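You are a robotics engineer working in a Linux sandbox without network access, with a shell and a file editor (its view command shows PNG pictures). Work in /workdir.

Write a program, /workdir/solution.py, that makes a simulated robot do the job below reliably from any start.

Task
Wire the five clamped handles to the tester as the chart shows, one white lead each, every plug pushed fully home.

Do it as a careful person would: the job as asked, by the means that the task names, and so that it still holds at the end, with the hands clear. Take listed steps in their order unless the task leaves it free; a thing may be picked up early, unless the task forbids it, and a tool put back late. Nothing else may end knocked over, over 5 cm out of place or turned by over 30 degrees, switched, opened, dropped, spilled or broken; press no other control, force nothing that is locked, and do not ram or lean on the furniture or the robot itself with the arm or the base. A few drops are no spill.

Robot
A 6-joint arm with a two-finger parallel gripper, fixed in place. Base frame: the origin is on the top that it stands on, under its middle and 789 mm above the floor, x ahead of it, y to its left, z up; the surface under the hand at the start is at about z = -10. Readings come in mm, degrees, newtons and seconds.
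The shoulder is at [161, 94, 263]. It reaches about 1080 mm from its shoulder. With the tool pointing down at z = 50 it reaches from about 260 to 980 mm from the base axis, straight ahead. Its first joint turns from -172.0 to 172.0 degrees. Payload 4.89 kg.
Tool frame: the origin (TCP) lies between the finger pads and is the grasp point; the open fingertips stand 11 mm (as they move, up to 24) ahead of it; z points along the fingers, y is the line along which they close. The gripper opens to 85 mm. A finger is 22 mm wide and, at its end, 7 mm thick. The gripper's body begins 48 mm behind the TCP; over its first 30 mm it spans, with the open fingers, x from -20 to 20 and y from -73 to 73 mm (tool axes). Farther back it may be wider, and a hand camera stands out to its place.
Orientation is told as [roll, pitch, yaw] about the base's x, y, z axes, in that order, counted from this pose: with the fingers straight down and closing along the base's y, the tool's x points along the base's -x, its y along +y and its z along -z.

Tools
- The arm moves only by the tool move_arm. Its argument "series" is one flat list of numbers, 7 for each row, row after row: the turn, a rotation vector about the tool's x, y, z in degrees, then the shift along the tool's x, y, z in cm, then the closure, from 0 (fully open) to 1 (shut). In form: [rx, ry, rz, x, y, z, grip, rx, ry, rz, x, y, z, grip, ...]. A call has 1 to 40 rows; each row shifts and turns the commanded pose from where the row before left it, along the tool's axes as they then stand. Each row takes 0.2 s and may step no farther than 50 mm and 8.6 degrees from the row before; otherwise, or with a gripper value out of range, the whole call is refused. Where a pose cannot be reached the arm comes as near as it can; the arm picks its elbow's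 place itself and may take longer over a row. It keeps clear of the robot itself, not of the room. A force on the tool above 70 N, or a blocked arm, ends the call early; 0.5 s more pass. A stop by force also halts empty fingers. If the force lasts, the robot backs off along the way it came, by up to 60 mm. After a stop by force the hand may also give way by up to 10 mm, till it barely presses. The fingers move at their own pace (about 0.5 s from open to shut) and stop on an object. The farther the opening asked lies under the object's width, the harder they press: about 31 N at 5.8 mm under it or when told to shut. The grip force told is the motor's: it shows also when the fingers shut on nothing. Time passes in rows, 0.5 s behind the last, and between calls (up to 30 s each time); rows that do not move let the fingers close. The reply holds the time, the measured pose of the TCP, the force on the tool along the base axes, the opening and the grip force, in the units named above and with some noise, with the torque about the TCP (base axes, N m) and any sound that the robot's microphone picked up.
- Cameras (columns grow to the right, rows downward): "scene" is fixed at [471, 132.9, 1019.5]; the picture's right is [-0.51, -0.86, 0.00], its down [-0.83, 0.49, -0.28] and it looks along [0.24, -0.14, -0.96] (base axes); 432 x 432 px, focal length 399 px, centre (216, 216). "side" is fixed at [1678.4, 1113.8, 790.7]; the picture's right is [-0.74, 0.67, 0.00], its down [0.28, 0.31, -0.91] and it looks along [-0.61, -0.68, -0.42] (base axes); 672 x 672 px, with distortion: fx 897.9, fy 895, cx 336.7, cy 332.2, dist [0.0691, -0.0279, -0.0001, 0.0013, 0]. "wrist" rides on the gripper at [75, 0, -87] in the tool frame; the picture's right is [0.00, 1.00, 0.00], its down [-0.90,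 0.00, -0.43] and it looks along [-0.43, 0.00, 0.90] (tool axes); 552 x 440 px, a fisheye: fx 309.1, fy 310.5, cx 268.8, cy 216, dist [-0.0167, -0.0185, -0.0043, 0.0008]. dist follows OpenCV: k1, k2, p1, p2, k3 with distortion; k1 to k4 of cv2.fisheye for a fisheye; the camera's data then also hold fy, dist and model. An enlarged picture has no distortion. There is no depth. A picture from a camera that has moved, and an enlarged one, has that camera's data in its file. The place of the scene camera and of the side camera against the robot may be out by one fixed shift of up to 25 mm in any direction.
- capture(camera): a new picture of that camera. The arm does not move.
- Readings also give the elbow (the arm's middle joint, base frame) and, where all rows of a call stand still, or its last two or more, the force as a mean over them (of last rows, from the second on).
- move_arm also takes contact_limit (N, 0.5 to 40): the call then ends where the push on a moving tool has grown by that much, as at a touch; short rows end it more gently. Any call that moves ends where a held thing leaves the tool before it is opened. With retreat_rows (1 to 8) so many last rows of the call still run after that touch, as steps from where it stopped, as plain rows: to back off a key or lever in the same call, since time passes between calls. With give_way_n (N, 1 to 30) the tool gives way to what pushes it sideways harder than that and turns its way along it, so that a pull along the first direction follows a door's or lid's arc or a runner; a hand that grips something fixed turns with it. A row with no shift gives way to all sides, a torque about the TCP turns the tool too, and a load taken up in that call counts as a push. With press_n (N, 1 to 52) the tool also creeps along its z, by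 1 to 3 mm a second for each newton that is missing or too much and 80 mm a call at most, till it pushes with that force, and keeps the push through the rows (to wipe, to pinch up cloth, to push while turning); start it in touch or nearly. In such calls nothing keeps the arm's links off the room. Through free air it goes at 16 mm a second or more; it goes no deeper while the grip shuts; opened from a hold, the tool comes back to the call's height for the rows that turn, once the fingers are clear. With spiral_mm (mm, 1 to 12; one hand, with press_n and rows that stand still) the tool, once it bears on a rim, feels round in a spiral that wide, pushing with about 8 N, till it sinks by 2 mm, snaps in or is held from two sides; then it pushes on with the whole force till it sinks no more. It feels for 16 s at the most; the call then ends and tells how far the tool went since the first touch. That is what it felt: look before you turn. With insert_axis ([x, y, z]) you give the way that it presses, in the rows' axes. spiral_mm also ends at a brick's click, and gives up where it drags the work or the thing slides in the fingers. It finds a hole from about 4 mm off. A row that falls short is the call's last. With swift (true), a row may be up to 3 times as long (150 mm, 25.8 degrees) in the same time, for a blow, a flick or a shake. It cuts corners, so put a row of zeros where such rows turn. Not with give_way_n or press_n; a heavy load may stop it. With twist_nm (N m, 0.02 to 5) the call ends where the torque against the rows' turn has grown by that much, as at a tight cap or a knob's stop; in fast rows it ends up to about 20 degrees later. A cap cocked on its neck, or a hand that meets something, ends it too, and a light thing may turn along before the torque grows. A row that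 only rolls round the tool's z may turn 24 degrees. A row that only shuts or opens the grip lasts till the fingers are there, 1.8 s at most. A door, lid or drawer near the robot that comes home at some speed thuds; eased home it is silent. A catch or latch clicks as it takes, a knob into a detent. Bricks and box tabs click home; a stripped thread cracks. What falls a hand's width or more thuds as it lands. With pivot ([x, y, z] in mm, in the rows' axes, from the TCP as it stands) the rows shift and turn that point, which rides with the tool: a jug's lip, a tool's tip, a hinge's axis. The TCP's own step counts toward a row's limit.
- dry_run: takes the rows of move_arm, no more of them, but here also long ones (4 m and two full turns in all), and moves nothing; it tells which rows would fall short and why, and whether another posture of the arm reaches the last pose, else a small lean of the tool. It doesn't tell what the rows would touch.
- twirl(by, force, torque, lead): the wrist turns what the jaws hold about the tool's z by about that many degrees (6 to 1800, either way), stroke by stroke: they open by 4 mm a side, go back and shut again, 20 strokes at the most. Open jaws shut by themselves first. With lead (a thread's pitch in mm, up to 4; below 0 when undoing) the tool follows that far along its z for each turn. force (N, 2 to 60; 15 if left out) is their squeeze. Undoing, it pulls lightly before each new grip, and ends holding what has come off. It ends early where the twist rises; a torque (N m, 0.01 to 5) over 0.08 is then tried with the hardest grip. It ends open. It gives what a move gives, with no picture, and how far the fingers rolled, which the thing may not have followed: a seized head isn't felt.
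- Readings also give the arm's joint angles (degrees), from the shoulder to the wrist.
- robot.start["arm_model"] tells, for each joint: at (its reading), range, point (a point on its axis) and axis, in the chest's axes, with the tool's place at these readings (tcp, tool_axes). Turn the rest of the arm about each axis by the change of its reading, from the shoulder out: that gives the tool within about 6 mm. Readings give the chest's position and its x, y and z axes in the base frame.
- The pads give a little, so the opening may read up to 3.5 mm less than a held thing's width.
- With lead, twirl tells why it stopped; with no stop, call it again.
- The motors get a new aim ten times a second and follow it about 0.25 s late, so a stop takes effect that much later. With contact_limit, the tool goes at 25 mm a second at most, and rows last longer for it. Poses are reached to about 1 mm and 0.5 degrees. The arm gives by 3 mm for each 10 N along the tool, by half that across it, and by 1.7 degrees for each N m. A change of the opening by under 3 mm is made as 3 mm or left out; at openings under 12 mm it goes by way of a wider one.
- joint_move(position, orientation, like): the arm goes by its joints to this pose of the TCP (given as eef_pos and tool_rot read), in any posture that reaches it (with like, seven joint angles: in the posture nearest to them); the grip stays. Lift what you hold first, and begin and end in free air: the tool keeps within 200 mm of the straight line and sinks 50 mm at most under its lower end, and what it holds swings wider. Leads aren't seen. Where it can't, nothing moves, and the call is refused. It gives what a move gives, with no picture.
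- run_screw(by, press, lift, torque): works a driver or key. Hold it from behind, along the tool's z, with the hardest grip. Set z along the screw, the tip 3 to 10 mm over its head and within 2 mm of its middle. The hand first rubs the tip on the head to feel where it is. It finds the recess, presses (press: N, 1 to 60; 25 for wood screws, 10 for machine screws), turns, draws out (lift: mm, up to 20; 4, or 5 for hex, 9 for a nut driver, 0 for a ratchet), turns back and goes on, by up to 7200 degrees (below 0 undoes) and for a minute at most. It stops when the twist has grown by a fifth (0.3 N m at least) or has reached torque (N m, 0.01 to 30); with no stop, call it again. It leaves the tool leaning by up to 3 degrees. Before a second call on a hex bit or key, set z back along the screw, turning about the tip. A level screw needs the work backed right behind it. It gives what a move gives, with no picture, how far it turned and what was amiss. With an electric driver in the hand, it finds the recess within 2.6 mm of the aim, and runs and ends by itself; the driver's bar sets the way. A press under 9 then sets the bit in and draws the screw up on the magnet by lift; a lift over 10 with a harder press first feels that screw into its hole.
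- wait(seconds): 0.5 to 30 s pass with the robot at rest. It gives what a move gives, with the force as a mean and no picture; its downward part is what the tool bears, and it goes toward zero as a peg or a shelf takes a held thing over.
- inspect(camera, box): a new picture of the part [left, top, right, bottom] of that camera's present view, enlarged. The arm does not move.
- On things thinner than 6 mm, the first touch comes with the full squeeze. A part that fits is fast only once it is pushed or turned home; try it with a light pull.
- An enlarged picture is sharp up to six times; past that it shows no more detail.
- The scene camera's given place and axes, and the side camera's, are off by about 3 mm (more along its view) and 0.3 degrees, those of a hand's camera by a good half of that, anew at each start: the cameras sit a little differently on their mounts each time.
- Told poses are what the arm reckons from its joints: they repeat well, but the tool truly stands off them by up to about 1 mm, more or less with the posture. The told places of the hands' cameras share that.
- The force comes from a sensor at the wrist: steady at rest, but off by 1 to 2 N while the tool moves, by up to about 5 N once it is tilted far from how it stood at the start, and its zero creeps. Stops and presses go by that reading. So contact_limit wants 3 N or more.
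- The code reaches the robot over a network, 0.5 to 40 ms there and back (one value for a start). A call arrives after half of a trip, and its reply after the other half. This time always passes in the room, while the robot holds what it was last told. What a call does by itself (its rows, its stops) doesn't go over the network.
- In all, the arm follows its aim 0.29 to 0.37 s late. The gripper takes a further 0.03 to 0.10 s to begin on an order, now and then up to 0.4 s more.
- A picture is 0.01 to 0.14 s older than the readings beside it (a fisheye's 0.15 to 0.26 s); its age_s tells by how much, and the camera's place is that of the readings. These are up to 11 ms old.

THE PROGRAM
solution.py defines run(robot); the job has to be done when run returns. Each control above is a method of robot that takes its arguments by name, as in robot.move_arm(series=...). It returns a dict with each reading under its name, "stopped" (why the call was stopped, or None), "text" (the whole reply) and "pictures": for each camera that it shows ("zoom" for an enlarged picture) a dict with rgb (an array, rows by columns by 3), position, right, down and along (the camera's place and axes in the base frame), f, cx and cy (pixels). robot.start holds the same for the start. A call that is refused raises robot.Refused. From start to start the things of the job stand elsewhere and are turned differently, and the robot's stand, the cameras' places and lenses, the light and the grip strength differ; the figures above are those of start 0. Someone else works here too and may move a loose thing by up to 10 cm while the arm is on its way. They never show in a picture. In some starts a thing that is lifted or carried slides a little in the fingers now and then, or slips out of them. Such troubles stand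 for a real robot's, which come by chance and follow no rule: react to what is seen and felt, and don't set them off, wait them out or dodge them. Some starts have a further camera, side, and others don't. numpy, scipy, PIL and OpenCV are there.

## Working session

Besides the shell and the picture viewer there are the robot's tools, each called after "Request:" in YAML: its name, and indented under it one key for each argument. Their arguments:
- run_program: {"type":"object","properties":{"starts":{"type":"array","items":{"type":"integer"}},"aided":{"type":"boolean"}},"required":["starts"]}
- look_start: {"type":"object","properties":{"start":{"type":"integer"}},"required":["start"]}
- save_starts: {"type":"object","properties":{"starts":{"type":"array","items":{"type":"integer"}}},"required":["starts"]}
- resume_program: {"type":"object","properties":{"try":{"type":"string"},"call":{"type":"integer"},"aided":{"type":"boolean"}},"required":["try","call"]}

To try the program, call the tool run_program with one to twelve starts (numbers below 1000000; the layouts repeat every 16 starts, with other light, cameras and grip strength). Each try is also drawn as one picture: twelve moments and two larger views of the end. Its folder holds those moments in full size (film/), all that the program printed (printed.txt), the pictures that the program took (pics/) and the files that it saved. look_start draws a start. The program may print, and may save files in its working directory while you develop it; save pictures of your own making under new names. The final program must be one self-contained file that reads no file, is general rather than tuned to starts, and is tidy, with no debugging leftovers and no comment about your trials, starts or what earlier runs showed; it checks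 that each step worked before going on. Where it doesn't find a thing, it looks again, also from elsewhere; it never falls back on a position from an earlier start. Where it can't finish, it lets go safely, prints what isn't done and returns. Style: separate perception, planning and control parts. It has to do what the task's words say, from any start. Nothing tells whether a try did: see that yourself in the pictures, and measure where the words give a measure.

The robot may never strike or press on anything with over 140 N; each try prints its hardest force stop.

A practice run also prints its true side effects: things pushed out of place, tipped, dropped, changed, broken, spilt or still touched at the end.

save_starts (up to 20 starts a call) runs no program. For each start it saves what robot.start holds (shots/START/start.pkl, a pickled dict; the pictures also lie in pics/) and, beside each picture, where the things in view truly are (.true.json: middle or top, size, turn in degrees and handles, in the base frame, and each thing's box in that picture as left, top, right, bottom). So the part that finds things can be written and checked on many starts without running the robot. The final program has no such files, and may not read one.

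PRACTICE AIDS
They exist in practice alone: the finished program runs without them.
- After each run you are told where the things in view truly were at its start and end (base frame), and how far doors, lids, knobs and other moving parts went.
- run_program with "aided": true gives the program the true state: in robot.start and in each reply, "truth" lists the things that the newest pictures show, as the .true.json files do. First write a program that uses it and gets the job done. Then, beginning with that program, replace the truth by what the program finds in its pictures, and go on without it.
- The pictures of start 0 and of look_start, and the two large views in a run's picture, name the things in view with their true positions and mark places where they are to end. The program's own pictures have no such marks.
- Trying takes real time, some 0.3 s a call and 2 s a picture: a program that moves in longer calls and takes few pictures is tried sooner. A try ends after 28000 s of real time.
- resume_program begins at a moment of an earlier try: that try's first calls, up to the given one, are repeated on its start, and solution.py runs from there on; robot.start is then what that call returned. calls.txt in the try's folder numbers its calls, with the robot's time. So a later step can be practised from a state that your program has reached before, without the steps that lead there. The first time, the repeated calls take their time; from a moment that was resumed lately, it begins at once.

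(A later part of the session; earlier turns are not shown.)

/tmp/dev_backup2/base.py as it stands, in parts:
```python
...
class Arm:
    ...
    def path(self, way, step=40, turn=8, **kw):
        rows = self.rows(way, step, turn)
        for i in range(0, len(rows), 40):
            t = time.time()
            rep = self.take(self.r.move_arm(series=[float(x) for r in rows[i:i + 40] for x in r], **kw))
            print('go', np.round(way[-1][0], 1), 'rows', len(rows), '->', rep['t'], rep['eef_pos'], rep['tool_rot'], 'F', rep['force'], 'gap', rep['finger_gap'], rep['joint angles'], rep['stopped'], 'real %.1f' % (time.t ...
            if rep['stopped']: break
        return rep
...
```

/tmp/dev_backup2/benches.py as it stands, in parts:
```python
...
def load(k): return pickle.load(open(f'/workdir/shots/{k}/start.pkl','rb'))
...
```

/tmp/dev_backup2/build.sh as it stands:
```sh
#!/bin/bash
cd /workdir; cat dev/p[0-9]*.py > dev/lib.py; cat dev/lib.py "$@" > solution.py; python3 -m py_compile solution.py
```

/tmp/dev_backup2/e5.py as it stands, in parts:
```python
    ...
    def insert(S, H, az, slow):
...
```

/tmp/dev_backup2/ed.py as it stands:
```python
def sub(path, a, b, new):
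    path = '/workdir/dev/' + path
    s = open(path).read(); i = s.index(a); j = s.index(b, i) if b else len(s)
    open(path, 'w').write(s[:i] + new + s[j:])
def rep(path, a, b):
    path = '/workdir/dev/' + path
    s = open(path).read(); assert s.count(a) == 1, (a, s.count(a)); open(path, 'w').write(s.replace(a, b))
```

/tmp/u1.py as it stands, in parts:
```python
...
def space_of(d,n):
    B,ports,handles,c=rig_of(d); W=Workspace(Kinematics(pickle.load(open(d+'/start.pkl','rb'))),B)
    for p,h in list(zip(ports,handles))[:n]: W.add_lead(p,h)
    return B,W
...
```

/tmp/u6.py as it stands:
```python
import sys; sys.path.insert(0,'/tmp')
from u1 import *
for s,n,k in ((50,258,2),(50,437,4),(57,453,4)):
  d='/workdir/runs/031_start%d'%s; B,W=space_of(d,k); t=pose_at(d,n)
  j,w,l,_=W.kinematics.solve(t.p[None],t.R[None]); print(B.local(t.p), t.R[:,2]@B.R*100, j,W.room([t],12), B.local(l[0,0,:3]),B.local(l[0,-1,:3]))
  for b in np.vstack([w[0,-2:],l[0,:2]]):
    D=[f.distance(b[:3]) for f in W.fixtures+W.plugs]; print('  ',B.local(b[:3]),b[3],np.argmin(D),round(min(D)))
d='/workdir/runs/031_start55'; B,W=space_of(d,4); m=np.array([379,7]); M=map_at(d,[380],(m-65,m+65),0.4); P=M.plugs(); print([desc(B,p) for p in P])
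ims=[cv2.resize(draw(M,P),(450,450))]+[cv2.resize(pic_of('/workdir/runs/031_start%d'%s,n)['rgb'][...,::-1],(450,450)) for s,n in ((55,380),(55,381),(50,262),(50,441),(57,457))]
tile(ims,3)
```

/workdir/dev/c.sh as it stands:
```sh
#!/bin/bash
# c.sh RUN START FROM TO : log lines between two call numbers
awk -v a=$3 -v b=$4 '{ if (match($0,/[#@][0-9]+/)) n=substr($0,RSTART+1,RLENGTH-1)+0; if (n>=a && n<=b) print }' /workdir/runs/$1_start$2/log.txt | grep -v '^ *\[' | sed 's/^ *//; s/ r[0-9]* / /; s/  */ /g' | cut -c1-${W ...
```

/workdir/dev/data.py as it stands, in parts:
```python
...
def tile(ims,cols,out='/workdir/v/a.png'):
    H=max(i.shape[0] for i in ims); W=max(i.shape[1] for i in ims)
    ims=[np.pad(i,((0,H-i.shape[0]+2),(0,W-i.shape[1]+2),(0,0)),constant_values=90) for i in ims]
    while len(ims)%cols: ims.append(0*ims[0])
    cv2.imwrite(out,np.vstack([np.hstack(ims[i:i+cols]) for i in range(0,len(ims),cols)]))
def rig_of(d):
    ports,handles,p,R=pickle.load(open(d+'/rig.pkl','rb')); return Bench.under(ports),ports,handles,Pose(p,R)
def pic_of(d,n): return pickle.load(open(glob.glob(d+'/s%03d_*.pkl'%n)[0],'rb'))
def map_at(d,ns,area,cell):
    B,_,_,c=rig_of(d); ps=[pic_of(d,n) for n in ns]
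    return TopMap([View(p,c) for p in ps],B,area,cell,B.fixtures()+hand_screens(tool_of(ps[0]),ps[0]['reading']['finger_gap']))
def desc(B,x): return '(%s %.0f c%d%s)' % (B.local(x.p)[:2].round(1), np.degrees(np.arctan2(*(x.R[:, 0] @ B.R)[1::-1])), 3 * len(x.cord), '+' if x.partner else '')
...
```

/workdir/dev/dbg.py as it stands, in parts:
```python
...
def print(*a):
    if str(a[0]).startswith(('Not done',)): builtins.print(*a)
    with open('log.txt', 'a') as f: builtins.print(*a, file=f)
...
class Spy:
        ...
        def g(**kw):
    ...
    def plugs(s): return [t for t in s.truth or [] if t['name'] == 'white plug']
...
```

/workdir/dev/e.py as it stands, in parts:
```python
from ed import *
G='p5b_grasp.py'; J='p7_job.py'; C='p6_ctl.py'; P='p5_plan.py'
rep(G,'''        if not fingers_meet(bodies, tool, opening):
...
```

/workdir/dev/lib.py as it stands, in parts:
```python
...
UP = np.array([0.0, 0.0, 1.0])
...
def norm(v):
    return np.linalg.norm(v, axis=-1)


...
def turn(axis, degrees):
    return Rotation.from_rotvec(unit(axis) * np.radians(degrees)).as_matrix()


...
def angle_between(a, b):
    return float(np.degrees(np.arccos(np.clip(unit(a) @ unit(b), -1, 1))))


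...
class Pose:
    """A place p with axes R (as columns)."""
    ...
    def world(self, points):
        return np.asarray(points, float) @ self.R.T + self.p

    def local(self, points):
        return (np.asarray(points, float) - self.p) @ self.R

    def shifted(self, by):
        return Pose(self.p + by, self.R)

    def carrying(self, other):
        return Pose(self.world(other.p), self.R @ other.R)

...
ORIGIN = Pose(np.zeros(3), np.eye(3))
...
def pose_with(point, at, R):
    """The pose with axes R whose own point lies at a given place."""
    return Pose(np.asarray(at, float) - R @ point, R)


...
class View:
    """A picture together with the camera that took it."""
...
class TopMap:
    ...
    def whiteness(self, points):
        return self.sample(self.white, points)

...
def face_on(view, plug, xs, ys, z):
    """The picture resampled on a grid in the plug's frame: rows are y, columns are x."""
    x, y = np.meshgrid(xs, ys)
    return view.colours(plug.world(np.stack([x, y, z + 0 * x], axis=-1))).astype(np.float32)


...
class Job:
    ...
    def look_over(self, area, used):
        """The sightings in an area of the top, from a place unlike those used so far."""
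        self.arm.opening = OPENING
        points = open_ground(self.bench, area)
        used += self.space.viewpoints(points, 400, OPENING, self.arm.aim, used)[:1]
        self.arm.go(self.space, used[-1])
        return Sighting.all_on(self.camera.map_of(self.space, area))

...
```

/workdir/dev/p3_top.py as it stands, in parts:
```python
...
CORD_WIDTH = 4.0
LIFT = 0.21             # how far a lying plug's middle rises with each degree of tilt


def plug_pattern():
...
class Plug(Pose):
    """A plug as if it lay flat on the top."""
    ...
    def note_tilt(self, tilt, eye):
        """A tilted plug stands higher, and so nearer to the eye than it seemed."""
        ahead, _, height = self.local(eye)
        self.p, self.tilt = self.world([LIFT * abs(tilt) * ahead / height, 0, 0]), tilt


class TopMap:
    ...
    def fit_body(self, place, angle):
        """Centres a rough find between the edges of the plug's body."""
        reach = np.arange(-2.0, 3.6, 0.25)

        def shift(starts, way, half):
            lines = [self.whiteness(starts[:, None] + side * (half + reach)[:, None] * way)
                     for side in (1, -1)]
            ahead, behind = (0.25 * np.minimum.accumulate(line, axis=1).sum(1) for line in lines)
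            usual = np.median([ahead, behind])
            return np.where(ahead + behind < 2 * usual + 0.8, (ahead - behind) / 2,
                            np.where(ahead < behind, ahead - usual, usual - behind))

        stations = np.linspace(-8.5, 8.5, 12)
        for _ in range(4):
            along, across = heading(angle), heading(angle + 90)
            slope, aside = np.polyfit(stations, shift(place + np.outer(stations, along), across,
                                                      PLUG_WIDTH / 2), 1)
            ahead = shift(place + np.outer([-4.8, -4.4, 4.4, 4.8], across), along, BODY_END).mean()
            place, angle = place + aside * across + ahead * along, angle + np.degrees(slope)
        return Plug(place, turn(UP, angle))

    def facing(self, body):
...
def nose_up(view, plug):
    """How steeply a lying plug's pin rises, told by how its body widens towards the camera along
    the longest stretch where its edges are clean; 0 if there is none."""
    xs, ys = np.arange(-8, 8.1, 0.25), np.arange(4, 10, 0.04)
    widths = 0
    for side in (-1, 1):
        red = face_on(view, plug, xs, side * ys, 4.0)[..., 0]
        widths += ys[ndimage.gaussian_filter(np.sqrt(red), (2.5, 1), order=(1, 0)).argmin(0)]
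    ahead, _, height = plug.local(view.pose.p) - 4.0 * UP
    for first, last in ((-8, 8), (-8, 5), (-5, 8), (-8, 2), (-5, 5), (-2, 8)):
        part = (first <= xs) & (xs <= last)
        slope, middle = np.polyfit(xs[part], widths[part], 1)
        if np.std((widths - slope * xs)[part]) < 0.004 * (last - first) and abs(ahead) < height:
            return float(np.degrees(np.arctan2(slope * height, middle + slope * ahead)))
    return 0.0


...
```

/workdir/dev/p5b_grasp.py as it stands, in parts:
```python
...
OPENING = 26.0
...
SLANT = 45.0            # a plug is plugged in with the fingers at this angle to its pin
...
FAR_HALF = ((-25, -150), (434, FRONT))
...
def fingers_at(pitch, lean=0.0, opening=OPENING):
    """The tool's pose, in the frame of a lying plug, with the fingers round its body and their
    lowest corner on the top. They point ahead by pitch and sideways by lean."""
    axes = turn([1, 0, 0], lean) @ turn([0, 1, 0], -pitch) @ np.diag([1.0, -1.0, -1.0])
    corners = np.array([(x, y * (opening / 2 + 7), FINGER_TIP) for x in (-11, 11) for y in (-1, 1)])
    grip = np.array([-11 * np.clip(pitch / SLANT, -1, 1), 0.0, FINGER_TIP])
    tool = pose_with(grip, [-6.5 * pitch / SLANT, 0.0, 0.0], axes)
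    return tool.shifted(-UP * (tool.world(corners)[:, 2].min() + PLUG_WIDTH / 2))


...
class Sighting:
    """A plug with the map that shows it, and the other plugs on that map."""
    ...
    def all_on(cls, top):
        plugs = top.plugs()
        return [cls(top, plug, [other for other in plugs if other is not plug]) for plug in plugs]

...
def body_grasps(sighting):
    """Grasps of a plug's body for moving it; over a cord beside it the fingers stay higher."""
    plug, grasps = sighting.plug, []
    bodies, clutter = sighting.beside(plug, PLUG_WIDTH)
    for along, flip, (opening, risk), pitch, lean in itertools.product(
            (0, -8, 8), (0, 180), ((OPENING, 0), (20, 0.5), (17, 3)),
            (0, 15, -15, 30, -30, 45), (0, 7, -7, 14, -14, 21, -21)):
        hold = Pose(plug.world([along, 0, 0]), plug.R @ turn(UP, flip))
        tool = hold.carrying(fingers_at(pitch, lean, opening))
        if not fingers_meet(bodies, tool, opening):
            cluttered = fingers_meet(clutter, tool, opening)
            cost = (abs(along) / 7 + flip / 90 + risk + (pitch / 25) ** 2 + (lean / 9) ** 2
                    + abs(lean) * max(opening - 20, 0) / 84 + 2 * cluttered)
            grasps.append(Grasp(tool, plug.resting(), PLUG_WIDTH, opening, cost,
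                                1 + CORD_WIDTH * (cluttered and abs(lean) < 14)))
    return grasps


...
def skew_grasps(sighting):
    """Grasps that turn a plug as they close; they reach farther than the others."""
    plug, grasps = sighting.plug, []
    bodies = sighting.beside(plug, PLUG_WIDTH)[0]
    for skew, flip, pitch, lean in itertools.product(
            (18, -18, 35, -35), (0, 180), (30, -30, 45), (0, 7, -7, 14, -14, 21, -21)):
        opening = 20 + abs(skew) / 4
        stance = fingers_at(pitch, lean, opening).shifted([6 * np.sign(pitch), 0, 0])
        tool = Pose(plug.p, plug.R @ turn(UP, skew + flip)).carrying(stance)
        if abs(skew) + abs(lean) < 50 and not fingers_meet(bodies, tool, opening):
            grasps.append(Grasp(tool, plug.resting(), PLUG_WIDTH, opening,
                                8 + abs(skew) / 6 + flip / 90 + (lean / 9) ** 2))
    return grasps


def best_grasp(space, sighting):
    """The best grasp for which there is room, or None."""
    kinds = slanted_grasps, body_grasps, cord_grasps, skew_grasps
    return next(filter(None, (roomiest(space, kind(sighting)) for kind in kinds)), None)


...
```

```bash
cd /workdir && python3 /tmp/g2.py | cut -c1-135
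```

```text
27_48@071 g0.3 s0.37 W18.4 c0.4 L2.9 R3.2 [2.3 2.4 2.5]           27_48@148 g0.6 s0.15 W18.4 c0.3 L1.2 R1.2 [1.7 1.8 1.8]
27_48@236 g0.4 s0.35 W18.5 c-0.1 L2.8 R3.2 [2.3 2.4 2.4]          27_48@320 g0.2 s0.35 W18.6 c-0.3 L2.9 R3.1 [2.1 2.3 2.4]
27_48@407 g0.3 s0.34 W18.6 c0.3 L2.9 R3.0 [2.1 2.2 2.3]           27_49@090 g0.1 s0.36 W18.5 c-0.7 L3.0 R3.2 [1.9 2.1 2.1]
27_49@186 g0.3 s0.38 W18.6 c-0.8 L3.4 R3.6 [2.3 2.4 2.5]          27_49@274 g0.2 s0.31 W18.5 c0.4 L2.7 R2.9 [1.8 2.  2. ]
27_49@366 g0.1 s0.36 W18.5 c0.5 L3.1 R3.3 [2.  2.2 2.3]           27_49@462 g0.2 s0.34 W18.6 c1.0 L3.0 R3.2 [2.  2.1 2.2]
27_50@065 g0.2 s0.34 W18.8 c0.5 L3.1 R3.4 [2.  2.1 2.2]           27_50@165 g0.2 s0.39 W18.8 c0.5 L3.6 R3.9 [2.3 2.4 2.5]
27_50@266 g0.1 s0.36 W18.9 c0.3 L3.4 R3.6 [2.1 2.2 2.2]           27_50@364 g0.2 s0.34 W18.9 c-0.3 L3.2 R3.5 [2.  2.2 2.2]
27_50@514 g0.7 s0.36 W18.9 c-0.5 L3.3 R3.6 [2.5 2.7 2.7]          27_51@070 g0.3 s0.34 W18.8 c0.6 L3.1 R3.2 [2.1 2.2 2.3]
27_51@141 g0.9 s0.24 W18.7 c0.2 L2.1 R2.3 [2.1 2.2 2.3]           27_51@334 g0.6 s0.35 W18.7 c0.2 L3.1 R3.3 [2.4 2.5 2.6]
27_51@553 g0.6 s0.23 W18.7 c0.1 L2.0 R2.2 [1.8 1.9 1.9]           27_51@658 g0.3 s0.38 W18.8 c-0.2 L3.5 R3.5 [2.2 2.3 2.4]
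27_52@065 g0.2 s0.34 W18.8 c0.5 L3.1 R3.3 [2.  2.1 2.2]           27_52@142 g0.6 s0.18 W18.6 c0.2 L1.6 R1.7 [1.6 1.7 1.8]
27_52@231 g0.6 s0.33 W18.7 c1.1 L2.9 R3.1 [2.2 2.3 2.4]           27_52@312 g0.2 s0.32 W18.8 c0.7 L2.9 R3.1 [1.9 2.1 2.1]
27_52@391 g0.5 s0.34 W18.7 c0.7 L2.9 R3.3 [2.2 2.4 2.4]           27_53@046 g0.8 s0.36 W18.4 c0.3 L3.0 R3.2 [2.7 2.8 2.9]
27_53@160 g0.2 s0.39 W18.5 c0.6 L3.3 R3.6 [2.2 2.4 2.5]           27_53@249 g0.8 s0.35 W18.4 c1.0 L3.0 R3.1 [2.6 2.6 2.8]
27_53@349 g0.6 s0.34 W18.5 c1.3 L2.9 R3.2 [2.4 2.5 2.6]           27_53@428 g1.1 s0.35 W18.6 c1.6 L3.0 R3.2 [2.9 3.1 3.2]
27_54@072 g0.2 s0.35 W19.2 c1.5 L3.4 R3.5 [2.  2.1 2.2]           27_54@173 g0.2 s0.40 W19.2 c0.6 L4.2 R4.1 [2.3 2.4 2.5]
27_54@276 g0.4 s0.38 W19.0 c0.7 L3.8 R3.8 [2.3 2.5 2.5]           27_54@363 g0.1 s0.39 W19.0 c-0.3 L3.8 R3.7 [2.1 2.2 2.3]
27_54@449 g0.2 s0.38 W19.2 c-0.9 L3.8 R3.8 [2.1 2.3 2.3]          27_55@091 g0.3 s0.36 W18.6 c-0.7 L3.2 R3.4 [2.2 2.3 2.4]
27_55@157 g0.4 s0.28 W15.7 c-1.5 L0.2 R0.3 [1.8 2.  2.1]          27_55@214 g0.4 s0.22 W18.6 c-0.0 L2.0 R2.1 [1.7 1.8 1.8]
27_55@308 g0.3 s0.34 W18.6 c0.3 L3.0 R3.2 [2.1 2.2 2.3]           31_50@065 g0.3 s0.35 W18.8 c0.6 L3.2 R3.4 [2.1 2.2 2.3]
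31_50@146 g0.2 s0.37 W18.8 c0.3 L3.5 R3.7 [2.1 2.3 2.4]           31_50@214 g0.2 s0.37 W18.9 c0.4 L3.5 R3.7 [2.2 2.3 2.4]
31_50@304 g0.5 s0.34 W18.8 c0.2 L3.2 R3.3 [2.2 2.3 2.4]           31_50@388 g0.2 s0.36 W18.9 c-0.0 L3.4 R3.6 [2.1 2.2 2.3]
31_50@482 g0.5 s0.36 W19.0 c-0.0 L3.6 R3.6 [2.4 2.5 2.6]          31_51@050 g0.5 s0.30 W18.8 c1.0 L2.8 R2.9 [2.1 2.2 2.3]
31_51@128 g0.5 s0.20 W18.9 c-0.0 L1.8 R2.0 [1.5 1.6 1.7]          31_51@279 g0.4 s0.35 W18.9 c-0.0 L3.2 R3.5 [2.2 2.3 2.4]
31_51@395 g0.3 s0.30 W19.0 c-0.2 L2.8 R2.9 [1.8 1.9 2. ]          31_51@504 g0.1 s0.37 W19.0 c-1.1 L3.5 R3.6 [2.  2.2 2.2]
31_55@068 g0.4 s0.33 W18.4 c0.1 L2.8 R3.0 [2.1 2.3 2.3]           31_55@129 g2.5 s0.29 W11.5 c-3.6 L0.0 R0.0 [3.8 4.1 4.4]
31_55@159 g0.3 s0.27 W18.6 c-0.0 L2.4 R2.5 [1.8 1.9 2. ]          31_55@237 g2.4 s0.23 W24.2 c2.8 L3.4 R0.4 [2.8 3.7 3.8]
31_55@267 g0.4 s0.22 W18.5 c-0.1 L1.8 R2.1 [1.6 1.7 1.8]          31_55@346 g0.4 s0.38 W18.6 c0.5 L3.3 R3.6 [2.4 2.5 2.6]
31_56@079 g1.0 s0.36 W18.3 c0.4 L2.8 R3.1 [2.8 3.  3. ]           31_56@191 g0.9 s0.37 W18.3 c0.8 L3.0 R3.2 [2.7 2.8 3. ]
31_56@291 g0.1 s0.26 W11.1 c-3.3 L0.0 R0.0 [1.1 1.6 3.2]          31_56@413 g0.8 s0.28 W18.4 c1.1 L2.3 R2.6 [2.3 2.6 2.7]
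31_56@520 g1.0 s0.35 W18.5 c0.9 L3.0 R3.2 [2.8 3.  3.1]           31_56@606 g1.0 s0.38 W18.5 c1.2 L3.2 R3.6 [2.9 3.1 3.1]
31_57@074 g0.6 s0.39 W18.8 c1.7 L3.6 R3.8 [2.6 2.8 2.8]           31_57@185 g1.1 s0.37 W18.8 c1.3 L3.5 R3.6 [3.  3.1 3.2]
31_57@285 g1.2 s0.35 W23.4 c3.2 L3.6 R0.2 [3.  3.1 3.3]           31_57@389 g0.1 s0.37 W19.0 c0.5 L3.6 R3.6 [2.  2.1 2.2]
31_57@500 g0.5 s0.32 W19.0 c0.1 L3.2 R3.1 [2.1 2.2 2.3]           31_58@051 g0.7 s0.18 W19.1 c0.5 L1.7 R1.8 [1.8 1.8 1.9]
31_58@145 g1.1 s0.40 W19.0 c0.2 L3.7 R4.0 [3.2 3.3 3.4]           31_58@248 g0.4 s0.33 W19.0 c-0.7 L3.2 R3.4 [2.2 2.4 2.4]
31_58@332 g0.5 s0.38 W19.1 c-1.1 L3.5 R4.0 [2.5 2.7 2.8]          31_58@400 g0.7 s0.32 W19.1 c-1.6 L3.0 R3.3 [2.5 2.5 2.6]
31_59@084 g0.4 s0.30 W18.7 c0.4 L2.6 R3.0 [2.1 2.3 2.3]           31_59@158 g0.6 s0.26 W18.7 c0.6 L2.4 R2.6 [2.1 2.2 2.3]
31_59@255 g0.5 s0.35 W18.7 c0.5 L3.1 R3.5 [2.4 2.5 2.6]           31_59@355 g0.5 s0.29 W18.7 c0.4 L2.6 R2.8 [2.1 2.2 2.3]
31_59@456 g0.7 s0.39 W18.8 c0.1 L3.6 R3.8 [2.8 2.9 3. ]           31_60@045 g0.5 s0.24 W18.7 c-0.1 L2.1 R2.2 [1.7 1.8 1.9]
31_60@133 g0.1 s0.37 W9.6 c4.6 L0.0 R0.0 [2.  2.2 4.4]            31_60@280 g0.3 s0.36 W12.9 c3.1 L0.0 R0.0 [2.3 2.4 3.1]
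31_60@343 g0.3 s0.36 W18.7 c-0.1 L3.3 R3.4 [2.2 2.3 2.4]          31_60@432 g0.2 s0.36 W18.8 c0.2 L3.3 R3.4 [2.  2.2 2.3]
31_60@517 g0.3 s0.35 W24.4 c2.7 L2.8 R1.0 [1.9 2.2 2.3]           
```

```bash
cd /workdir && cat > /tmp/f1.py <<'E'
import sys; sys.path.insert(0,'/tmp')
from u1 import *
import lib
np.set_printoptions(precision=1)
# close looks: picture n (map) followed by n+1 (.arg)
rows=[]
cache='/tmp/close_looks.pkl'
if not os.path.exists(cache):
    out=[]
    for f in sorted(glob.glob('/workdir/runs/0[23][1-7]_*/*_wrist_*.arg')):
        if 'plug_in' in f: continue
        d=os.path.dirname(f); n=int(os.path.basename(f)[1:4]); p,R,r=pickle.load(open(f,'rb'))
        try: pic=pic_of(d,n-1); B,_,_,c=rig_of(d)
        except Exception: continue
        T=[t for t in pic.get('truth') or [] if t['name']=='white plug']
        if not T: continue
        t=min(T,key=lambda t:norm(p-t['centre']))
        if norm(p-t['centre'])>12: continue
        e=Pose(p,R).local(pic['position'])
        out.append((d,n-1,p,R,r,np.array(t['centre']),t.get('tilt'),t.get('turn'),e))
    pickle.dump(out,open(cache,'wb'))
out=pickle.load(open(cache,'rb')); print(len(out))
E=np.array([o[-1] for o in out]); ta=E[:,0]/E[:,2]; tc=E[:,1]/E[:,2]
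err=np.array([Pose(o[2],o[3]).local(o[5]) for o in out])
for lo,hi in zip([-3,-.8,-.6,-.4,-.2,.2,.4,.6,.8,1.0],[-.8,-.6,-.4,-.2,.2,.4,.6,.8,1.0,3]):
    m=(ta>=lo)&(ta<hi)
    if m.any(): print('along',lo,hi,m.sum(),np.percentile(err[m,0],[0,10,50,90,100]))
    m=(tc>=lo)&(tc<hi)
    if m.any(): print('   across',lo,hi,m.sum(),np.percentile(err[m,1],[0,10,50,90,100]))
E
python3 /tmp/f1.py
```

```text
638
along -3 -0.8 8 [-8.7 -5.3 -3.3 -2.5 -1.6]
along -0.8 -0.6 6 [-6.1 -4.3 -2.  -0.7 -0.7]
   across -0.8 -0.6 1 [-5.1 -5.1 -5.1 -5.1 -5.1]
along -0.6 -0.4 3 [-1.6 -1.4 -0.6 -0.2 -0.1]
   across -0.6 -0.4 5 [-2.1 -2.1 -1.8 -1.6 -1.5]
along -0.4 -0.2 21 [-2.1 -1.7 -0.4  0.9  1.4]
   across -0.4 -0.2 19 [-2.8 -2.  -1.2 -0.   0.8]
along -0.2 0.2 300 [-2.2 -0.9  0.3  1.5  3.5]
   across -0.2 0.2 576 [-2.6 -0.9 -0.1  0.6  1.9]
along 0.2 0.4 55 [-0.2  0.8  1.6  3.   3.4]
   across 0.2 0.4 18 [-0.2  0.   0.7  1.2  2.1]
along 0.4 0.6 113 [-0.6  0.8  2.2  3.6  6.2]
   across 0.4 0.6 13 [0.  0.6 1.3 2.8 4.4]
along 0.6 0.8 42 [0.8 2.  3.4 5.1 7.2]
   across 0.6 0.8 4 [1.3 1.4 2.  3.  3.2]
along 0.8 1.0 63 [-1.3  0.9  2.4  6.1  7.7]
   across 0.8 1.0 2 [2.7 2.8 2.9 3.1 3.2]
along 1.0 3 27 [-1.3 -0.4  3.6  5.9  6.7]
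```

```bash
cd /workdir && cat > /tmp/f2.py <<'E'
import sys; sys.path.insert(0,'/tmp')
from u1 import *
out=pickle.load(open('/tmp/close_looks.pkl','rb'))
sel=[o for o in out if np.hypot(*o[-1][:2])/o[-1][2]>0.55]
rng=np.random.default_rng(0); ims=[]
for i in rng.choice(len(sel),15,replace=False):
    d,n,p,R,r,c,tilt,tn,e=sel[i]; B,_,_,cor=rig_of(d); v=View(pic_of(d,n),cor); P=Pose(p,R)
    m=B.local(p)[:2]; M=map_at(d,[n],(m-65,m+65),0.4)
    xs,ys=np.arange(-36,36,.3),np.arange(-16,16,.3)
    im=face_on(v,P,xs,ys,0).astype(np.uint8)[...,::-1].copy()
    x,y=np.meshgrid(xs,ys); w=(M.whiteness(P.world(np.stack([x,y,0*x],-1)))*255).astype(np.uint8); w=np.dstack([w]*3).copy()
    t=P.local(c)
    for a in (im,w):
        cv2.rectangle(a,(int((t[0]+24)/.3),int((t[1]+10)/.3)),(int((t[0]+48)/.3),int((t[1]+22)/.3)),(0,0,255))
    cv2.putText(im,'%.2f %.2f t%s e%.0f z%.1f'%(e[0]/e[2],e[1]/e[2],tilt,r,t[2]),(2,10),0,0.35,(0,255,255))
    ims.append(np.vstack([im,w]))
tile(ims,4)
E
python3 /tmp/f2.py
```

```text
(no output)
```

View /workdir/v/a.png

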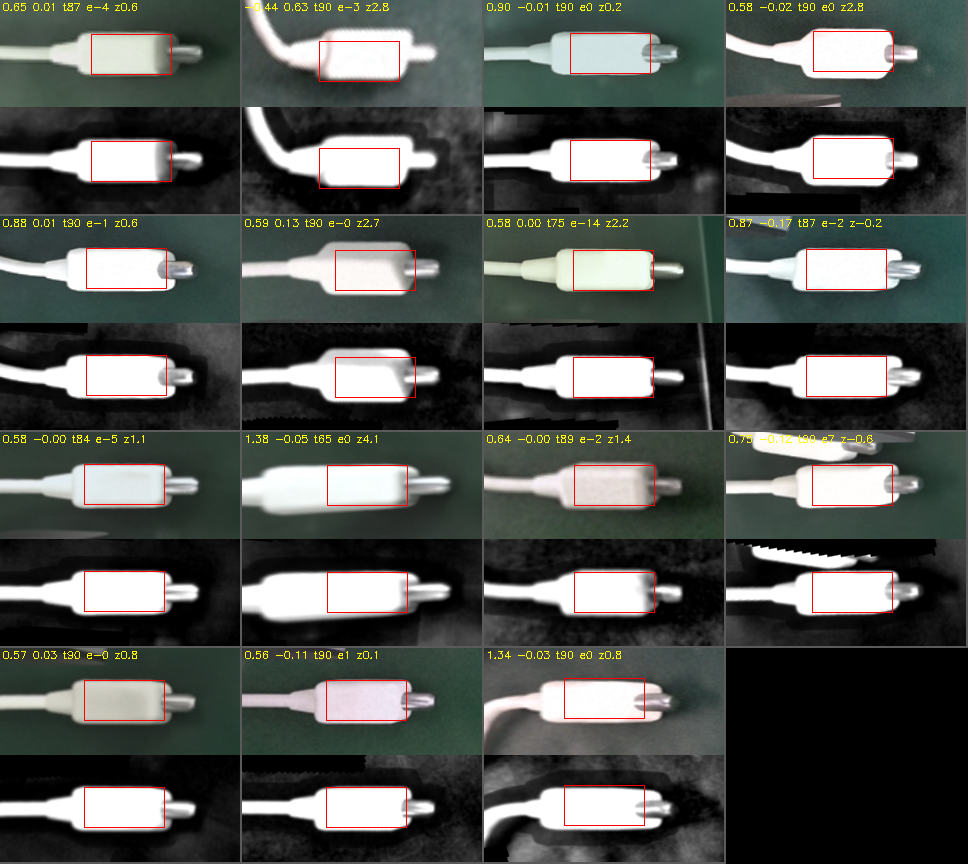

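```bash
cd /workdir/dev && cat > /tmp/e1.py <<'E'
from ed import *
rep('p3_top.py','''        """Centres a rough find between the edges of the plug's body."""
        reach = np.arange(-2.0, 3.6, 0.25)

        def shift(starts, way, half):
            lines = [self.whiteness(starts[:, None] + side * (half + reach)[:, None] * way)
                     for side in (1, -1)]
''','''        """Centres a rough find between the edges of the plug's body, whose outline is drawn
        out in a slanting view."""
        slant = (self.eye - place) / (self.eye - place)[2]

        def shift(starts, way, half):
            reach = np.arange(half - 2, half + 3.6 + 5 * abs(slant @ way), 0.25)
            lines = [self.whiteness(starts[:, None] + side * reach[:, None] * way)
                     for side in (1, -1)]
''')
E
cp /tmp/e1.py e_tmp.py && python3 e_tmp.py && cd .. && dev/build.sh dev/dbg.py && cat > /tmp/f3.py <<'E'
import sys; sys.path.insert(0,'/tmp')
from u1 import *
from multiprocessing import Pool
np.set_printoptions(precision=1)
out=pickle.load(open('/tmp/close_looks.pkl','rb'))
def job(o):
    d,n,p,R,r,c,tilt,tn,e=o; B=rig_of(d)[0]; m=B.local(p)[:2]; M=map_at(d,[n],(m-65,m+65),0.4)
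    P=min(M.plugs(),key=lambda q:norm(q.p-p),default=None)
    if P is None: return [99,99,99,99]
    P.note_tilt(r,M.eye)
    return [*P.local(c),angle_between(P.R[:,0],R[:,0])]
cv2.setNumThreads(1)
err=np.array(Pool(2).map(job,out))
E=np.array([o[-1] for o in out]); ta=E[:,0]/E[:,2]; tc=E[:,1]/E[:,2]
for lo,hi in zip([-3,-.8,-.6,-.4,-.2,.2,.4,.6,.8,1.0],[-.8,-.6,-.4,-.2,.2,.4,.6,.8,1.0,3]):
    m=(ta>=lo)&(ta<hi)
    if m.any(): print('along',lo,hi,m.sum(),np.percentile(err[m,0],[0,10,50,90,100]))
    m=(tc>=lo)&(tc<hi)
    if m.any(): print('   across',lo,hi,m.sum(),np.percentile(err[m,1],[0,10,50,90,100]))
print(np.percentile(err[:,3],[50,90,99,100]))
for o,e in zip(out,err):
    if abs(e[0])>4.5 or e[3]>6 or abs(e[1])>3: print(o[0][-11:],o[1],e,o[-1][:2]/o[-1][2],o[6],round(o[4]))
t=np.array([(o[4],90-o[6]) for o in out if o[6] is not None]); print(t[(np.abs(t[:,0])>22)|(t[:,1]>22)].round().tolist())
E
time python3 /tmp/f3.py
```

```text
along -3 -0.8 8 [-3.4 -3.2 -0.7  3.2  7.7]
along -0.8 -0.6 6 [-6.5 -4.5 -0.2  0.4  0.6]
   across -0.8 -0.6 1 [5.6 5.6 5.6 5.6 5.6]
along -0.6 -0.4 3 [-1.2 -1.  -0.2  0.1  0.2]
   across -0.6 -0.4 5 [-2.1 -2.1 -1.8 -1.6 -1.5]
along -0.4 -0.2 21 [-1.5 -1.1  0.4  1.4  1.5]
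   across -0.4 -0.2 19 [-2.9 -2.  -1.2 -0.   0.8]
along -0.2 0.2 300 [-1.9 -0.7  0.3  1.4  2.3]
   across -0.2 0.2 576 [-2.6 -0.9 -0.1  0.6  1.9]
along 0.2 0.4 55 [-0.2  0.4  1.1  2.3  2.8]
   across 0.2 0.4 18 [-0.3  0.1  0.7  1.2  2.1]
along 0.4 0.6 113 [-0.8  0.6  1.6  3.1  4.6]
   across 0.4 0.6 13 [0.  0.6 1.3 2.8 4.5]
along 0.6 0.8 42 [0.2 1.1 2.6 3.9 4.3]
   across 0.6 0.8 4 [1.1 1.3 2.  2.7 2.8]
along 0.8 1.0 63 [-1.8  0.3  1.9  3.6  7.4]
   across 0.8 1.0 2 [2.6 2.6 2.6 2.7 2.7]
along 1.0 3 27 [-3.8  1.5  3.3  5.3 12.4]
[  0.    0.1   2.1 179.9]
022_start34 230 [  1.3   0.3  -1.2 179.9] [-1.4 -0. ] 88 2
022_start34 236 [  1.2   0.2  -1.2 179.7] [-1.4 -0. ] 88 1
022_start36 353 [-6.5  4.5  2.5  3.1] [-0.6  0.6] 101 0
023_start40 36 [ 6.3 -2.9  4.   0. ] [ 0.8 -0.4] 68 0
027_start49 39 [ 6.1 -0.4  2.3  0.2] [ 1.4 -0. ] 90 0
027_start50 215 [ 4.6 -0.9  0.1  0.2] [1.5 0. ] 88 0
027_start50 271 [10.8 -0.3  4.1  2.2] [ 1.4 -0. ] 65 0
027_start53 254 [12.4 -0.3  6.8  0.1] [1.4 0. ] 59 0
027_start53 267 [  7.7   5.6   3.8 178.6] [-0.9 -0.7] 80 0
027_start54 331 [ 4.7 -0.5  0.5  0.1] [ 1. -0.] 88 0
031_start51 164 [ 4.6 -0.7  2.7  0. ] [ 0.6 -0. ] 82 -2
031_start51 349 [ 7.4 -2.   3.7  0.2] [ 0.8 -0.4] 71 0
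031_start55 380 [ 4.7  1.2 -0.8  0.4] [1.3 0.2] 90 0
[[-33.0, 32.0], [-27.0, 27.0], [-23.0, 26.0], [-27.0, 27.0], [-26.0, 27.0], [-24.0, 27.0], [-34.0, 34.0], [-33.0, 34.0], [-30.0, 29.0], [-29.0, 29.0], [-27.0, 27.0], [-26.0, 27.0], [-26.0, 30.0], [-29.0, 30.0], [-35.0, 35.0], [-35.0, 35.0], [-33.0, 35.0], [-25.0, 25.0], [-30.0, 29.0], [-25.0, 26.0], [-25.0, 25.0], [-28.0, 29.0], [-35.0, 34.0], [0.0, 25.0], [-23.0, 22.0], [-27.0, 27.0], [-26.0, 27.0], [0.0, 31.0], [-31.0, 32.0], [-22.0, 23.0], [-23.0, 23.0], [-27.0, 28.0], [41.0, 0.0], [36.0, 0.0], [40.0, 0.0], [-27.0, 27.0], [-25.0, 26.0], [-45.0, 45.0], [-43.0, 43.0], [-41.0, 42.0], [-26.0, 29.0], [-28.0, 29.0], [-34.0, 34.0], [-26.0, 26.0], [-30.0, 30.0], [-26.0, 24.0], [-24.0, 24.0], [-29.0, 29.0], [-36.0, 37.0], [-37.0, 37.0], [-22.0, 24.0], [-29.0, 29.0], [-34.0, 34.0], [-33.0, 36.0], [-27.0, 28.0], [-23.0, 23.0], [-22.0, 23.0]]
real	0m26.943s
user	0m52.305s
sys	0m0.941s
```

```bash
cd /workdir/dev && cat > e_tmp.py <<'E'
from ed import *
rep('p3_top.py','''        """Centres a rough find between the edges of the plug's body, whose outline is drawn
        out in a slanting view."""
''','''        """Centres a rough find between the edges of the plug's body. A slanting view draws its
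        outline out, most of all at the far end."""
''')
rep('p3_top.py','''        return Plug(place, turn(UP, angle))
''','''        return Plug(place + 2.2 * (slant @ along) * along, turn(UP, angle))
''')
rep('p3_top.py','''            return float(np.degrees(np.arctan2(slope * height, middle + slope * ahead)))
    return 0.0
''','''            tilt = float(np.degrees(np.arctan2(slope * height, middle + slope * ahead)))
            return tilt if tilt < STEEPEST_RISE else 0.0
    return 0.0
''')
rep('p3_top.py','''degree of tilt
''','''degree of tilt
STEEPEST_RISE = 22.0    # a lying plug's pin cannot rise more steeply
''')
E
python3 e_tmp.py && cd .. && dev/build.sh dev/dbg.py && sed -i '$d' /tmp/f3.py && python3 /tmp/f3.py | grep -v across; python3 dev/m.py v/a.png 4 240 runs/022_start34/s230_*.pkl runs/027_start53/s267_*.pkl runs/027_start53/s254_*.pkl runs/027_start50/s271_*.pkl; dev/c.sh 027 53 245 290 | grep -v '^#' | cut -c1-170
```

```text
along -3 -0.8 8 [-1.8 -1.7 -1.1  3.8  5.7]
along -0.8 -0.6 6 [-5.1 -3.1  1.1  2.   2.2]
along -0.6 -0.4 3 [-0.   0.1  0.8  1.3  1.4]
along -0.4 -0.2 21 [-0.8 -0.6  1.1  2.1  2.2]
along -0.2 0.2 300 [-2.1 -0.6  0.5  1.6  2.5]
along 0.2 0.4 55 [-0.9 -0.2  0.6  1.6  2.1]
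along 0.4 0.6 113 [-2.1 -0.6  0.5  2.1  3.3]
along 0.6 0.8 42 [-1.5 -0.2  1.2  2.3  2.9]
along 0.8 1.0 63 [-3.7 -1.5 -0.   1.6  5.5]
along 1.0 3 27 [-6.7 -1.4  0.4  2.7  9.3]
[  0.    0.1   2.1 179.9]
022_start34 230 [ -1.7   0.3  -1.2 179.9] [-1.4 -0. ] 88 2
022_start34 236 [ -1.8   0.2  -1.2 179.7] [-1.4 -0. ] 88 1
022_start35 505 [-6.7 -0.1 -0.6  0.1] [1.4 0.2] 90 21
022_start36 353 [-5.1  4.5  2.5  3.1] [-0.6  0.6] 101 0
023_start40 36 [ 4.6 -2.9  4.   0. ] [ 0.8 -0.4] 68 0
027_start50 271 [ 7.4 -0.3  4.1  2.2] [ 1.4 -0. ] 65 0
027_start53 254 [ 9.3 -0.3  6.8  0.1] [1.4 0. ] 59 0
027_start53 267 [  5.7   5.6   3.8 178.6] [-0.9 -0.7] 80 0
031_start51 349 [ 5.5 -2.   3.7  0.2] [ 0.8 -0.4] 71 0
><plug_in @246 (Pose([676.5 -71.4 67.8] 134.8) Pose([-2. 0. 24.7] 45.2)) 
><connect_port @248 (Pose([676.5 -71.4 67.8] 134.8) Pose([-2. 0. 24.7] 45.2)) 
<gap_over_port @249 0.79 
<look_over @252 (P(-142,86 h164 c66)) 
<find_free_end @252 P(-142,86 h164 c66) 
>connect_handle @252
<nose_up @255 0.00 TRUE [ 6.5 -0.3 6.8] tilt 59 
<close_on @260 move(-137,82 h163 z[ 0.4 -0.3 -0.9] w12 o26 c0 cost2.6) Pose([ 3.4 -0. 24.8] 119.7) 
><pick @261 None 
><put_down @266 [510.6 47.1 -4.5] 
<nose_up @268 0.00 TRUE [-8.7 -5.1 3.8] tilt 80 
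<nose_up @271 -14.39 TRUE [-1.8 -0. 3.8] tilt 80 
<nose_up @274 -9.65 TRUE [ 0. -0.3 3.8] tilt 80 
<close_on @279 SLANT(-128,125 h174 z[-0.6 0.1 -0.8] w12 o26 c0 cost0.0) Pose([-0.1 -0. 23.1] 45.3) 
><pick @280 None 
><regrip @280 None 
>plug_in @281
<plug_advance @282 (2.40 0.61) TRUE [ 0.9 -0.3 2.4] tilt 3 
><find_socket @287 ([-1.6 3.1 0.7] [[-0. -1. 0. ]
```

View /workdir/v/a.png

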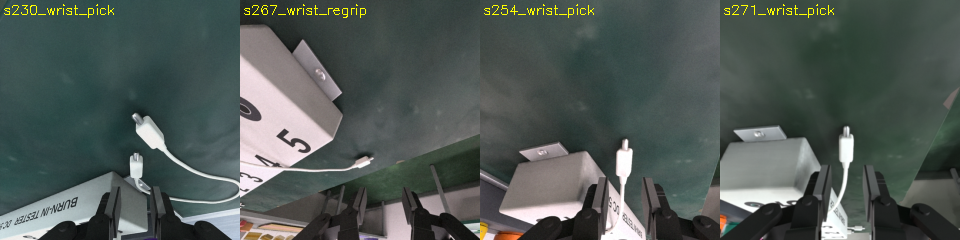

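```bash
cd /workdir/dev && cat > e_tmp.py <<'E'
from ed import *
rep('p5b_grasp.py','''    tool = pose_with(grip, [-6.5 * pitch / SLANT, 0.0, 0.0], axes)
''','''    tool = pose_with(grip, ORIGIN.p, axes)
''')
rep('p5b_grasp.py','''            (0, -8, 8), (0, 180), ((OPENING''','''            (0, -1, 1), (0, 180), ((OPENING''')
rep('p5b_grasp.py','''        hold = Pose(plug.world([along, 0, 0]), plug.R @ turn(UP, flip))
''','''        hold = Pose(plug.world([along * (8 - abs(pitch) / 15), 0, 0]), plug.R @ turn(UP, flip))
''')
rep('p5b_grasp.py','cost = (abs(along) / 7 + flip','cost = (abs(along) + flip')
rep('p5b_grasp.py','''        stance = fingers_at(pitch, lean, opening).shifted([6 * np.sign(pitch), 0, 0])
        tool = Pose(plug.p, plug.R @ turn(UP, skew + flip)).carrying(stance)
''','''        hold = Pose(plug.p, plug.R @ turn(UP, skew + flip))
        tool = hold.carrying(fingers_at(pitch, lean, opening))
''')
E
python3 e_tmp.py && cd .. && dev/build.sh dev/dbg.py && cat > /tmp/f4.py <<'E'
import sys; sys.path.insert(0,'/tmp')
from u1 import *
from multiprocessing import Pool
def kind(B,g,s):
    if g is None: return 'NONE'
    z=g.tool.R[:,2]@s.plug.R; y=g.tool.R[:,1]
    return '%s%.0f/l%.0f'%('S' if g.slanted else 'c' if g.width<5 else 'b',g.cost,abs(np.degrees(np.arcsin(y[2]))))
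def job(d):
    ns=[int(os.path.basename(f)[1:4]) for f in sorted(glob.glob(d+'/s*look_over.pkl'))[:2]]
    M=map_at(d,ns,FAR_HALF,1.0); S=Sighting.all_on(M); B,_=space_of(d,0); o=[]
    for s in sorted(S,key=lambda s:-B.local(s.plug.p)[0])[:2]:
        o.append(desc(B,s.plug)+' '+' '.join(kind(B,best_grasp(space_of(d,n)[1],s),s) for n in (0,2,3,4)))
    return d[-2:]+' base%s '%B.local([0,0,0])+' | '.join(o)
cv2.setNumThreads(1)
for r in Pool(2).map(job,sorted(glob.glob('/workdir/runs/02[37]_*')+glob.glob('/workdir/runs/031_start5[6-9]'))): print(r)
E
time python3 /tmp/f4.py
```

```text
40 base[-658.   30.    8.] ([403. 116.] 87 c309+) NONE NONE NONE NONE | ([364. 118.] 88 c390+) b6/l21 b6/l21 b6/l21 b6/l21
41 base[-675.  -46.    4.] ([396.  86.] 72 c351+) NONE NONE NONE NONE | ([337.  73.] 101 c351+) b3/l14 b4/l14 b4/l14 b4/l14
42 base[-649.   36.    3.] ([377. 133.] 56 c297+) b1/l7 b4/l7 b4/l7 b4/l7 | ([327. 142.] 84 c408+) S2/l0 b1/l7 b1/l7 b1/l7
43 base[-650.   38.    7.] ([420.  93.] 65 c252+) c22/l0 NONE NONE NONE | ([347. 142.] 77 c423) b1/l7 b3/l14 b3/l14 b3/l14
44 base[-650.   35.   10.] ([365.  13.] -8 c351+) b3/l7 b9/l7 b10/l14 b10/l14 | ([363. 119.] 80 c354+) b3/l14 b3/l14 b3/l14 b3/l14
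45 base[-659.   44.    6.] ([398. 110.] 87 c348+) b6/l21 b9/l21 b9/l21 b9/l21 | ([371.  69.] 108 c348+) b3/l14 b4/l14 b4/l14 b4/l14
46 base[-638.   26.    6.] ([401.  80.] 83 c348+) b6/l21 b10/l21 b10/l21 b10/l21 | ([368.  84.] 102 c348+) b3/l14 b4/l14 b4/l14 b4/l14
47 base[-648.   49.    3.] ([354.  65.] 115 c354+) b1/l7 b1/l0 b1/l0 b1/l0 | ([339.  27.] 90 c354+) b3/l7 b5/l7 b5/l7 b5/l7
48 base[-663.   59.   11.] ([359.  94.] 96 c348+) b4/l14 b4/l14 b4/l14 b4/l14 | ([358. 129.] 112 c348+) b3/l7 b3/l7 b3/l7 b3/l7
49 base[-657.   37.    6.] ([423.  81.] 94 c345+) NONE NONE NONE NONE | ([376. 110.] 95 c345+) b6/l21 b6/l21 b6/l21 b6/l21
50 base[-672.  -39.    3.] ([364.  26.] 74 c165) NONE NONE NONE NONE | ([355. -98.] 95 c36) b8/l14 b8/l14 b9/l14 b9/l14
51 base[-664.   38.    4.] ([403.  24.] 62 c348+) NONE NONE NONE NONE | ([368.  27.] 97 c348+) b7/l21 b9/l21 b9/l21 b9/l21
52 base[-667.   68.    0.] ([409.  58.] 80 c348+) NONE NONE NONE NONE | ([371.  60.] 82 c348+) b4/l14 b7/l21 b7/l21 b7/l21
53 base[-677.   46.   10.] ([400.  76.] 77 c345+) NONE NONE NONE NONE | ([370.  75.] 101 c345+) b6/l21 b7/l21 b7/l21 b7/l21
54 base[-649.   30.    9.] ([419.  80.] 96 c351+) b19/l14 b19/l14 b19/l14 b19/l14 | ([329. 112.] 76 c351+) b1/l7 b1/l7 b1/l7 b1/l7
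55 base[-667.  -34.    9.] ([398.  17.] 117 c402) b20/l14 b25/l14 b25/l14 b25/l14 | ([378.   8.] 105 c219) b8/l21 b14/l21 b14/l21 b14/l21
56 base[-658.   33.    8.] ([405. 115.] 87 c309+) NONE NONE NONE NONE | ([365. 116.] 88 c387+) b6/l21 b6/l21 b6/l21 b6/l21
57 base[-676.  -46.    4.] ([395.  86.] 75 c354+) NONE NONE NONE NONE | ([338.  73.] 101 c354+) b3/l14 b4/l14 b5/l14 b5/l14
58 base[-648.   42.    4.] ([378. 132.] 56 c297+) b1/l7 b4/l7 b4/l7 b4/l7 | ([327. 141.] 85 c411+) S2/l0 b1/l7 b1/l7 b1/l7
59 base[-650.   39.    7.] ([420.  91.] 64 c246+) c22/l0 NONE NONE NONE | ([348. 142.] 75 c423) b1/l7 b3/l14 b3/l14 b3/l14
real	0m29.384s
user	0m53.007s
sys	0m1.098s
```

```bash
cd /workdir && head -8 /tmp/u6.py > /tmp/u7.py && python3 /tmp/u7.py | head -20; grep -H "leant" runs/0[23]*/log.txt | cut -c1-260 | tail -8; sed -n '/^class Bench/,/^def /p' dev/p2_rig.py
```

```text
[ 85. 110.  26.] [-38.  31. -87.] [[  -8.   58.   65.   98.   74. -148.]] (array([-0.]), array([-6.])) [ 75. -86. 279.] [-254.  -66.  492.]
   [ 76. -75. 279.] 46.0 16 68
   [  73. -111.  279.] 46.0 16 63
   [ 75. -86. 279.] 57.0 16 65
   [ 48. -84. 297.] 57.0 16 82
[-42. 115.  30.] [-39.  32. -86.] [[  -8.   44.   93.  111.   73. -149.]] (array([3.]), array([2.])) [-50. -82. 282.] [-316.  -64.  570.]
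   [-49. -71. 282.] 46.0 18 71
   [ -52. -107.  282.] 46.0 18 65
   [-50. -82. 282.] 57.0 18 68
   [-72. -81. 306.] 57.0 18 91
[-43. 115.  33.] [-39.  32. -86.] [[  -2.   45.   92.  111.   73. -148.]] (array([5.]), array([3.])) [-48. -83. 285.] [-317.  -70.  569.]
   [-47. -72. 285.] 46.0 18 73
   [ -50. -108.  285.] 46.0 18 68
   [-48. -83. 285.] 57.0 18 70
   [-71. -82. 308.] 57.0 18 93
['([398.  16.] 118 c66)', '([378.   7.] 104 c51)']
runs/031_start50/log.txt:      #437 t882.4 r1380 n12 4.0 [-42.2 114.7  30.1] F [ 0.2  0.9 -0.8] g 12.1 J6 -149.3 the forearm leant on something, up to 11 N stopped in row 12: touch
runs/031_start50/log.txt:      #438 t883.2 r1382 n1  [-42.3 114.7  30.9] F [ 0.4  0.9 -1.3] g 12.1 J6 -149.3 the forearm leant on something, up to 10 N
runs/031_start50/log.txt:      #439 t884.3 r1385 n1  [-42.2 114.7  31. ] F [ 0.   1.1 -1.1] g 43.6 J6 -149.3 the forearm leant on something, up to 6 N
runs/031_start50/log.txt:      #440 t886.0 r1387 n5  [-42.3 115.3 100.4] F [-0.4  1.1 -1.7] g 43.6 J6 -149.2 the forearm leant on something, up to 6 N
runs/031_start57/log.txt:      #453 t851.2 r1286 n12 4.0 [-42.7 115.   32.6] F [-0.2  0.9  1.4] g 13.2 J6 -147.9 the forearm leant on something, up to 10 N stopped in row 12: touch
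runs/031_start57/log.txt:      #454 t852.1 r1289 n1  [-42.6 115.   33.4] F [-0.6  0.7  0.8] g 13.2 J6 -147.9 the forearm leant on something, up to 8 N
runs/031_start57/log.txt:      #455 t853.1 r1293 n1  [-42.5 115.   33.5] F [-0.6  0.9  0.7] g 43.9 J6 -147.9 the forearm leant on something, up to 5 N
runs/031_start57/log.txt:      #456 t854.8 r1297 n5  [-43.3 114.9 103.1] F [-0.4  0.9  0.3] g 43.9 J6 -147.9 the forearm leant on something, up to 4 N
class Bench(Pose):
    """Bench coordinates: the origin is on the top under the middle port, x runs along the
    ports away from the robot, y from the handles towards the bench's front edge."""

    @classmethod
    def under(cls, ports):
        middle = np.mean(ports, axis=0)
        along = unit(level(ports[0] - ports[-1]))
        return cls(middle - PORT_HEIGHT * UP, axes_from(UP, along * np.sign(along @ middle)))

    def chart(self):
        """The chart's frame: the middle of its lower edge, with y out of its face."""
        return self.carrying(Pose(np.array([-303.0, -115.0, 25.0]), turn([1, 0, 0], 12)))

    def fixtures(self):
        """What is fixed round the tester."""
        return [Box(self, (-900, -900, -60), (440, FRONT, 0)),       # top
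                Box(self, (-155, -22, 0), (155, 52, 50)),            # tester
                Box(self, (-173, -4, 0), (173, 34, 6)),              # its flanges
                Box(self, (-155, -126, 0), (155, -78, 47)),          # clamp
                Box(self, (-173, -134, 0), (173, -68, 6)),           # its flanges
                Box(self, (-136, -118, 0), (136, -86, 181)),         # handles
                Box(self.chart(), (-127, -8, -25), (127, 2, 254)),
                Box(self, (-232, -150, 0), (-200, -88, 6)),          # the chart's feet
                Box(self, (-406, -150, 0), (-374, -88, 6)),
                Box(self, (-900, -500, 0), (440, -150, 18)),         # conveyor
                Box(self, (300, -177, 0), (335, -148, 45)),          # its light barrier
                Box(self, (370, -500, 0), (440, -150, 60)),          # its end stop
                Box(self, (-690, -260, 0), (-590, -150, 1500)),      # mast beside the robot
                Box(ORIGIN, (-155, -320, 50), (155, 132, 95)),       # robot's plate
                Box(ORIGIN, (-110, -110, 0), (110, 110, 50))]        # and its foot

    def wired_places(self):
        """Where the plugs stand that are plugged in, and the gap that their cords span."""
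        rows = [Box(self, (-130, y - 8, z), (130, y + 8, z + 30))
                for y, z in ((0, PORT_HEIGHT), (-102, HANDLE_HEIGHT))]
        return rows + [Box(self, (-150, -78, 0), (150, -22, PLUG_WIDTH))]


@dataclass
class Survey:
    """The sockets, each row from left to right as read from the front, the handles' colours
    and the correction of the hand camera's mounting."""
    ports: np.ndarray
    handles: np.ndarray
    colours: np.ndarray
    correction: Pose


def survey_sockets(spots, bench):
```

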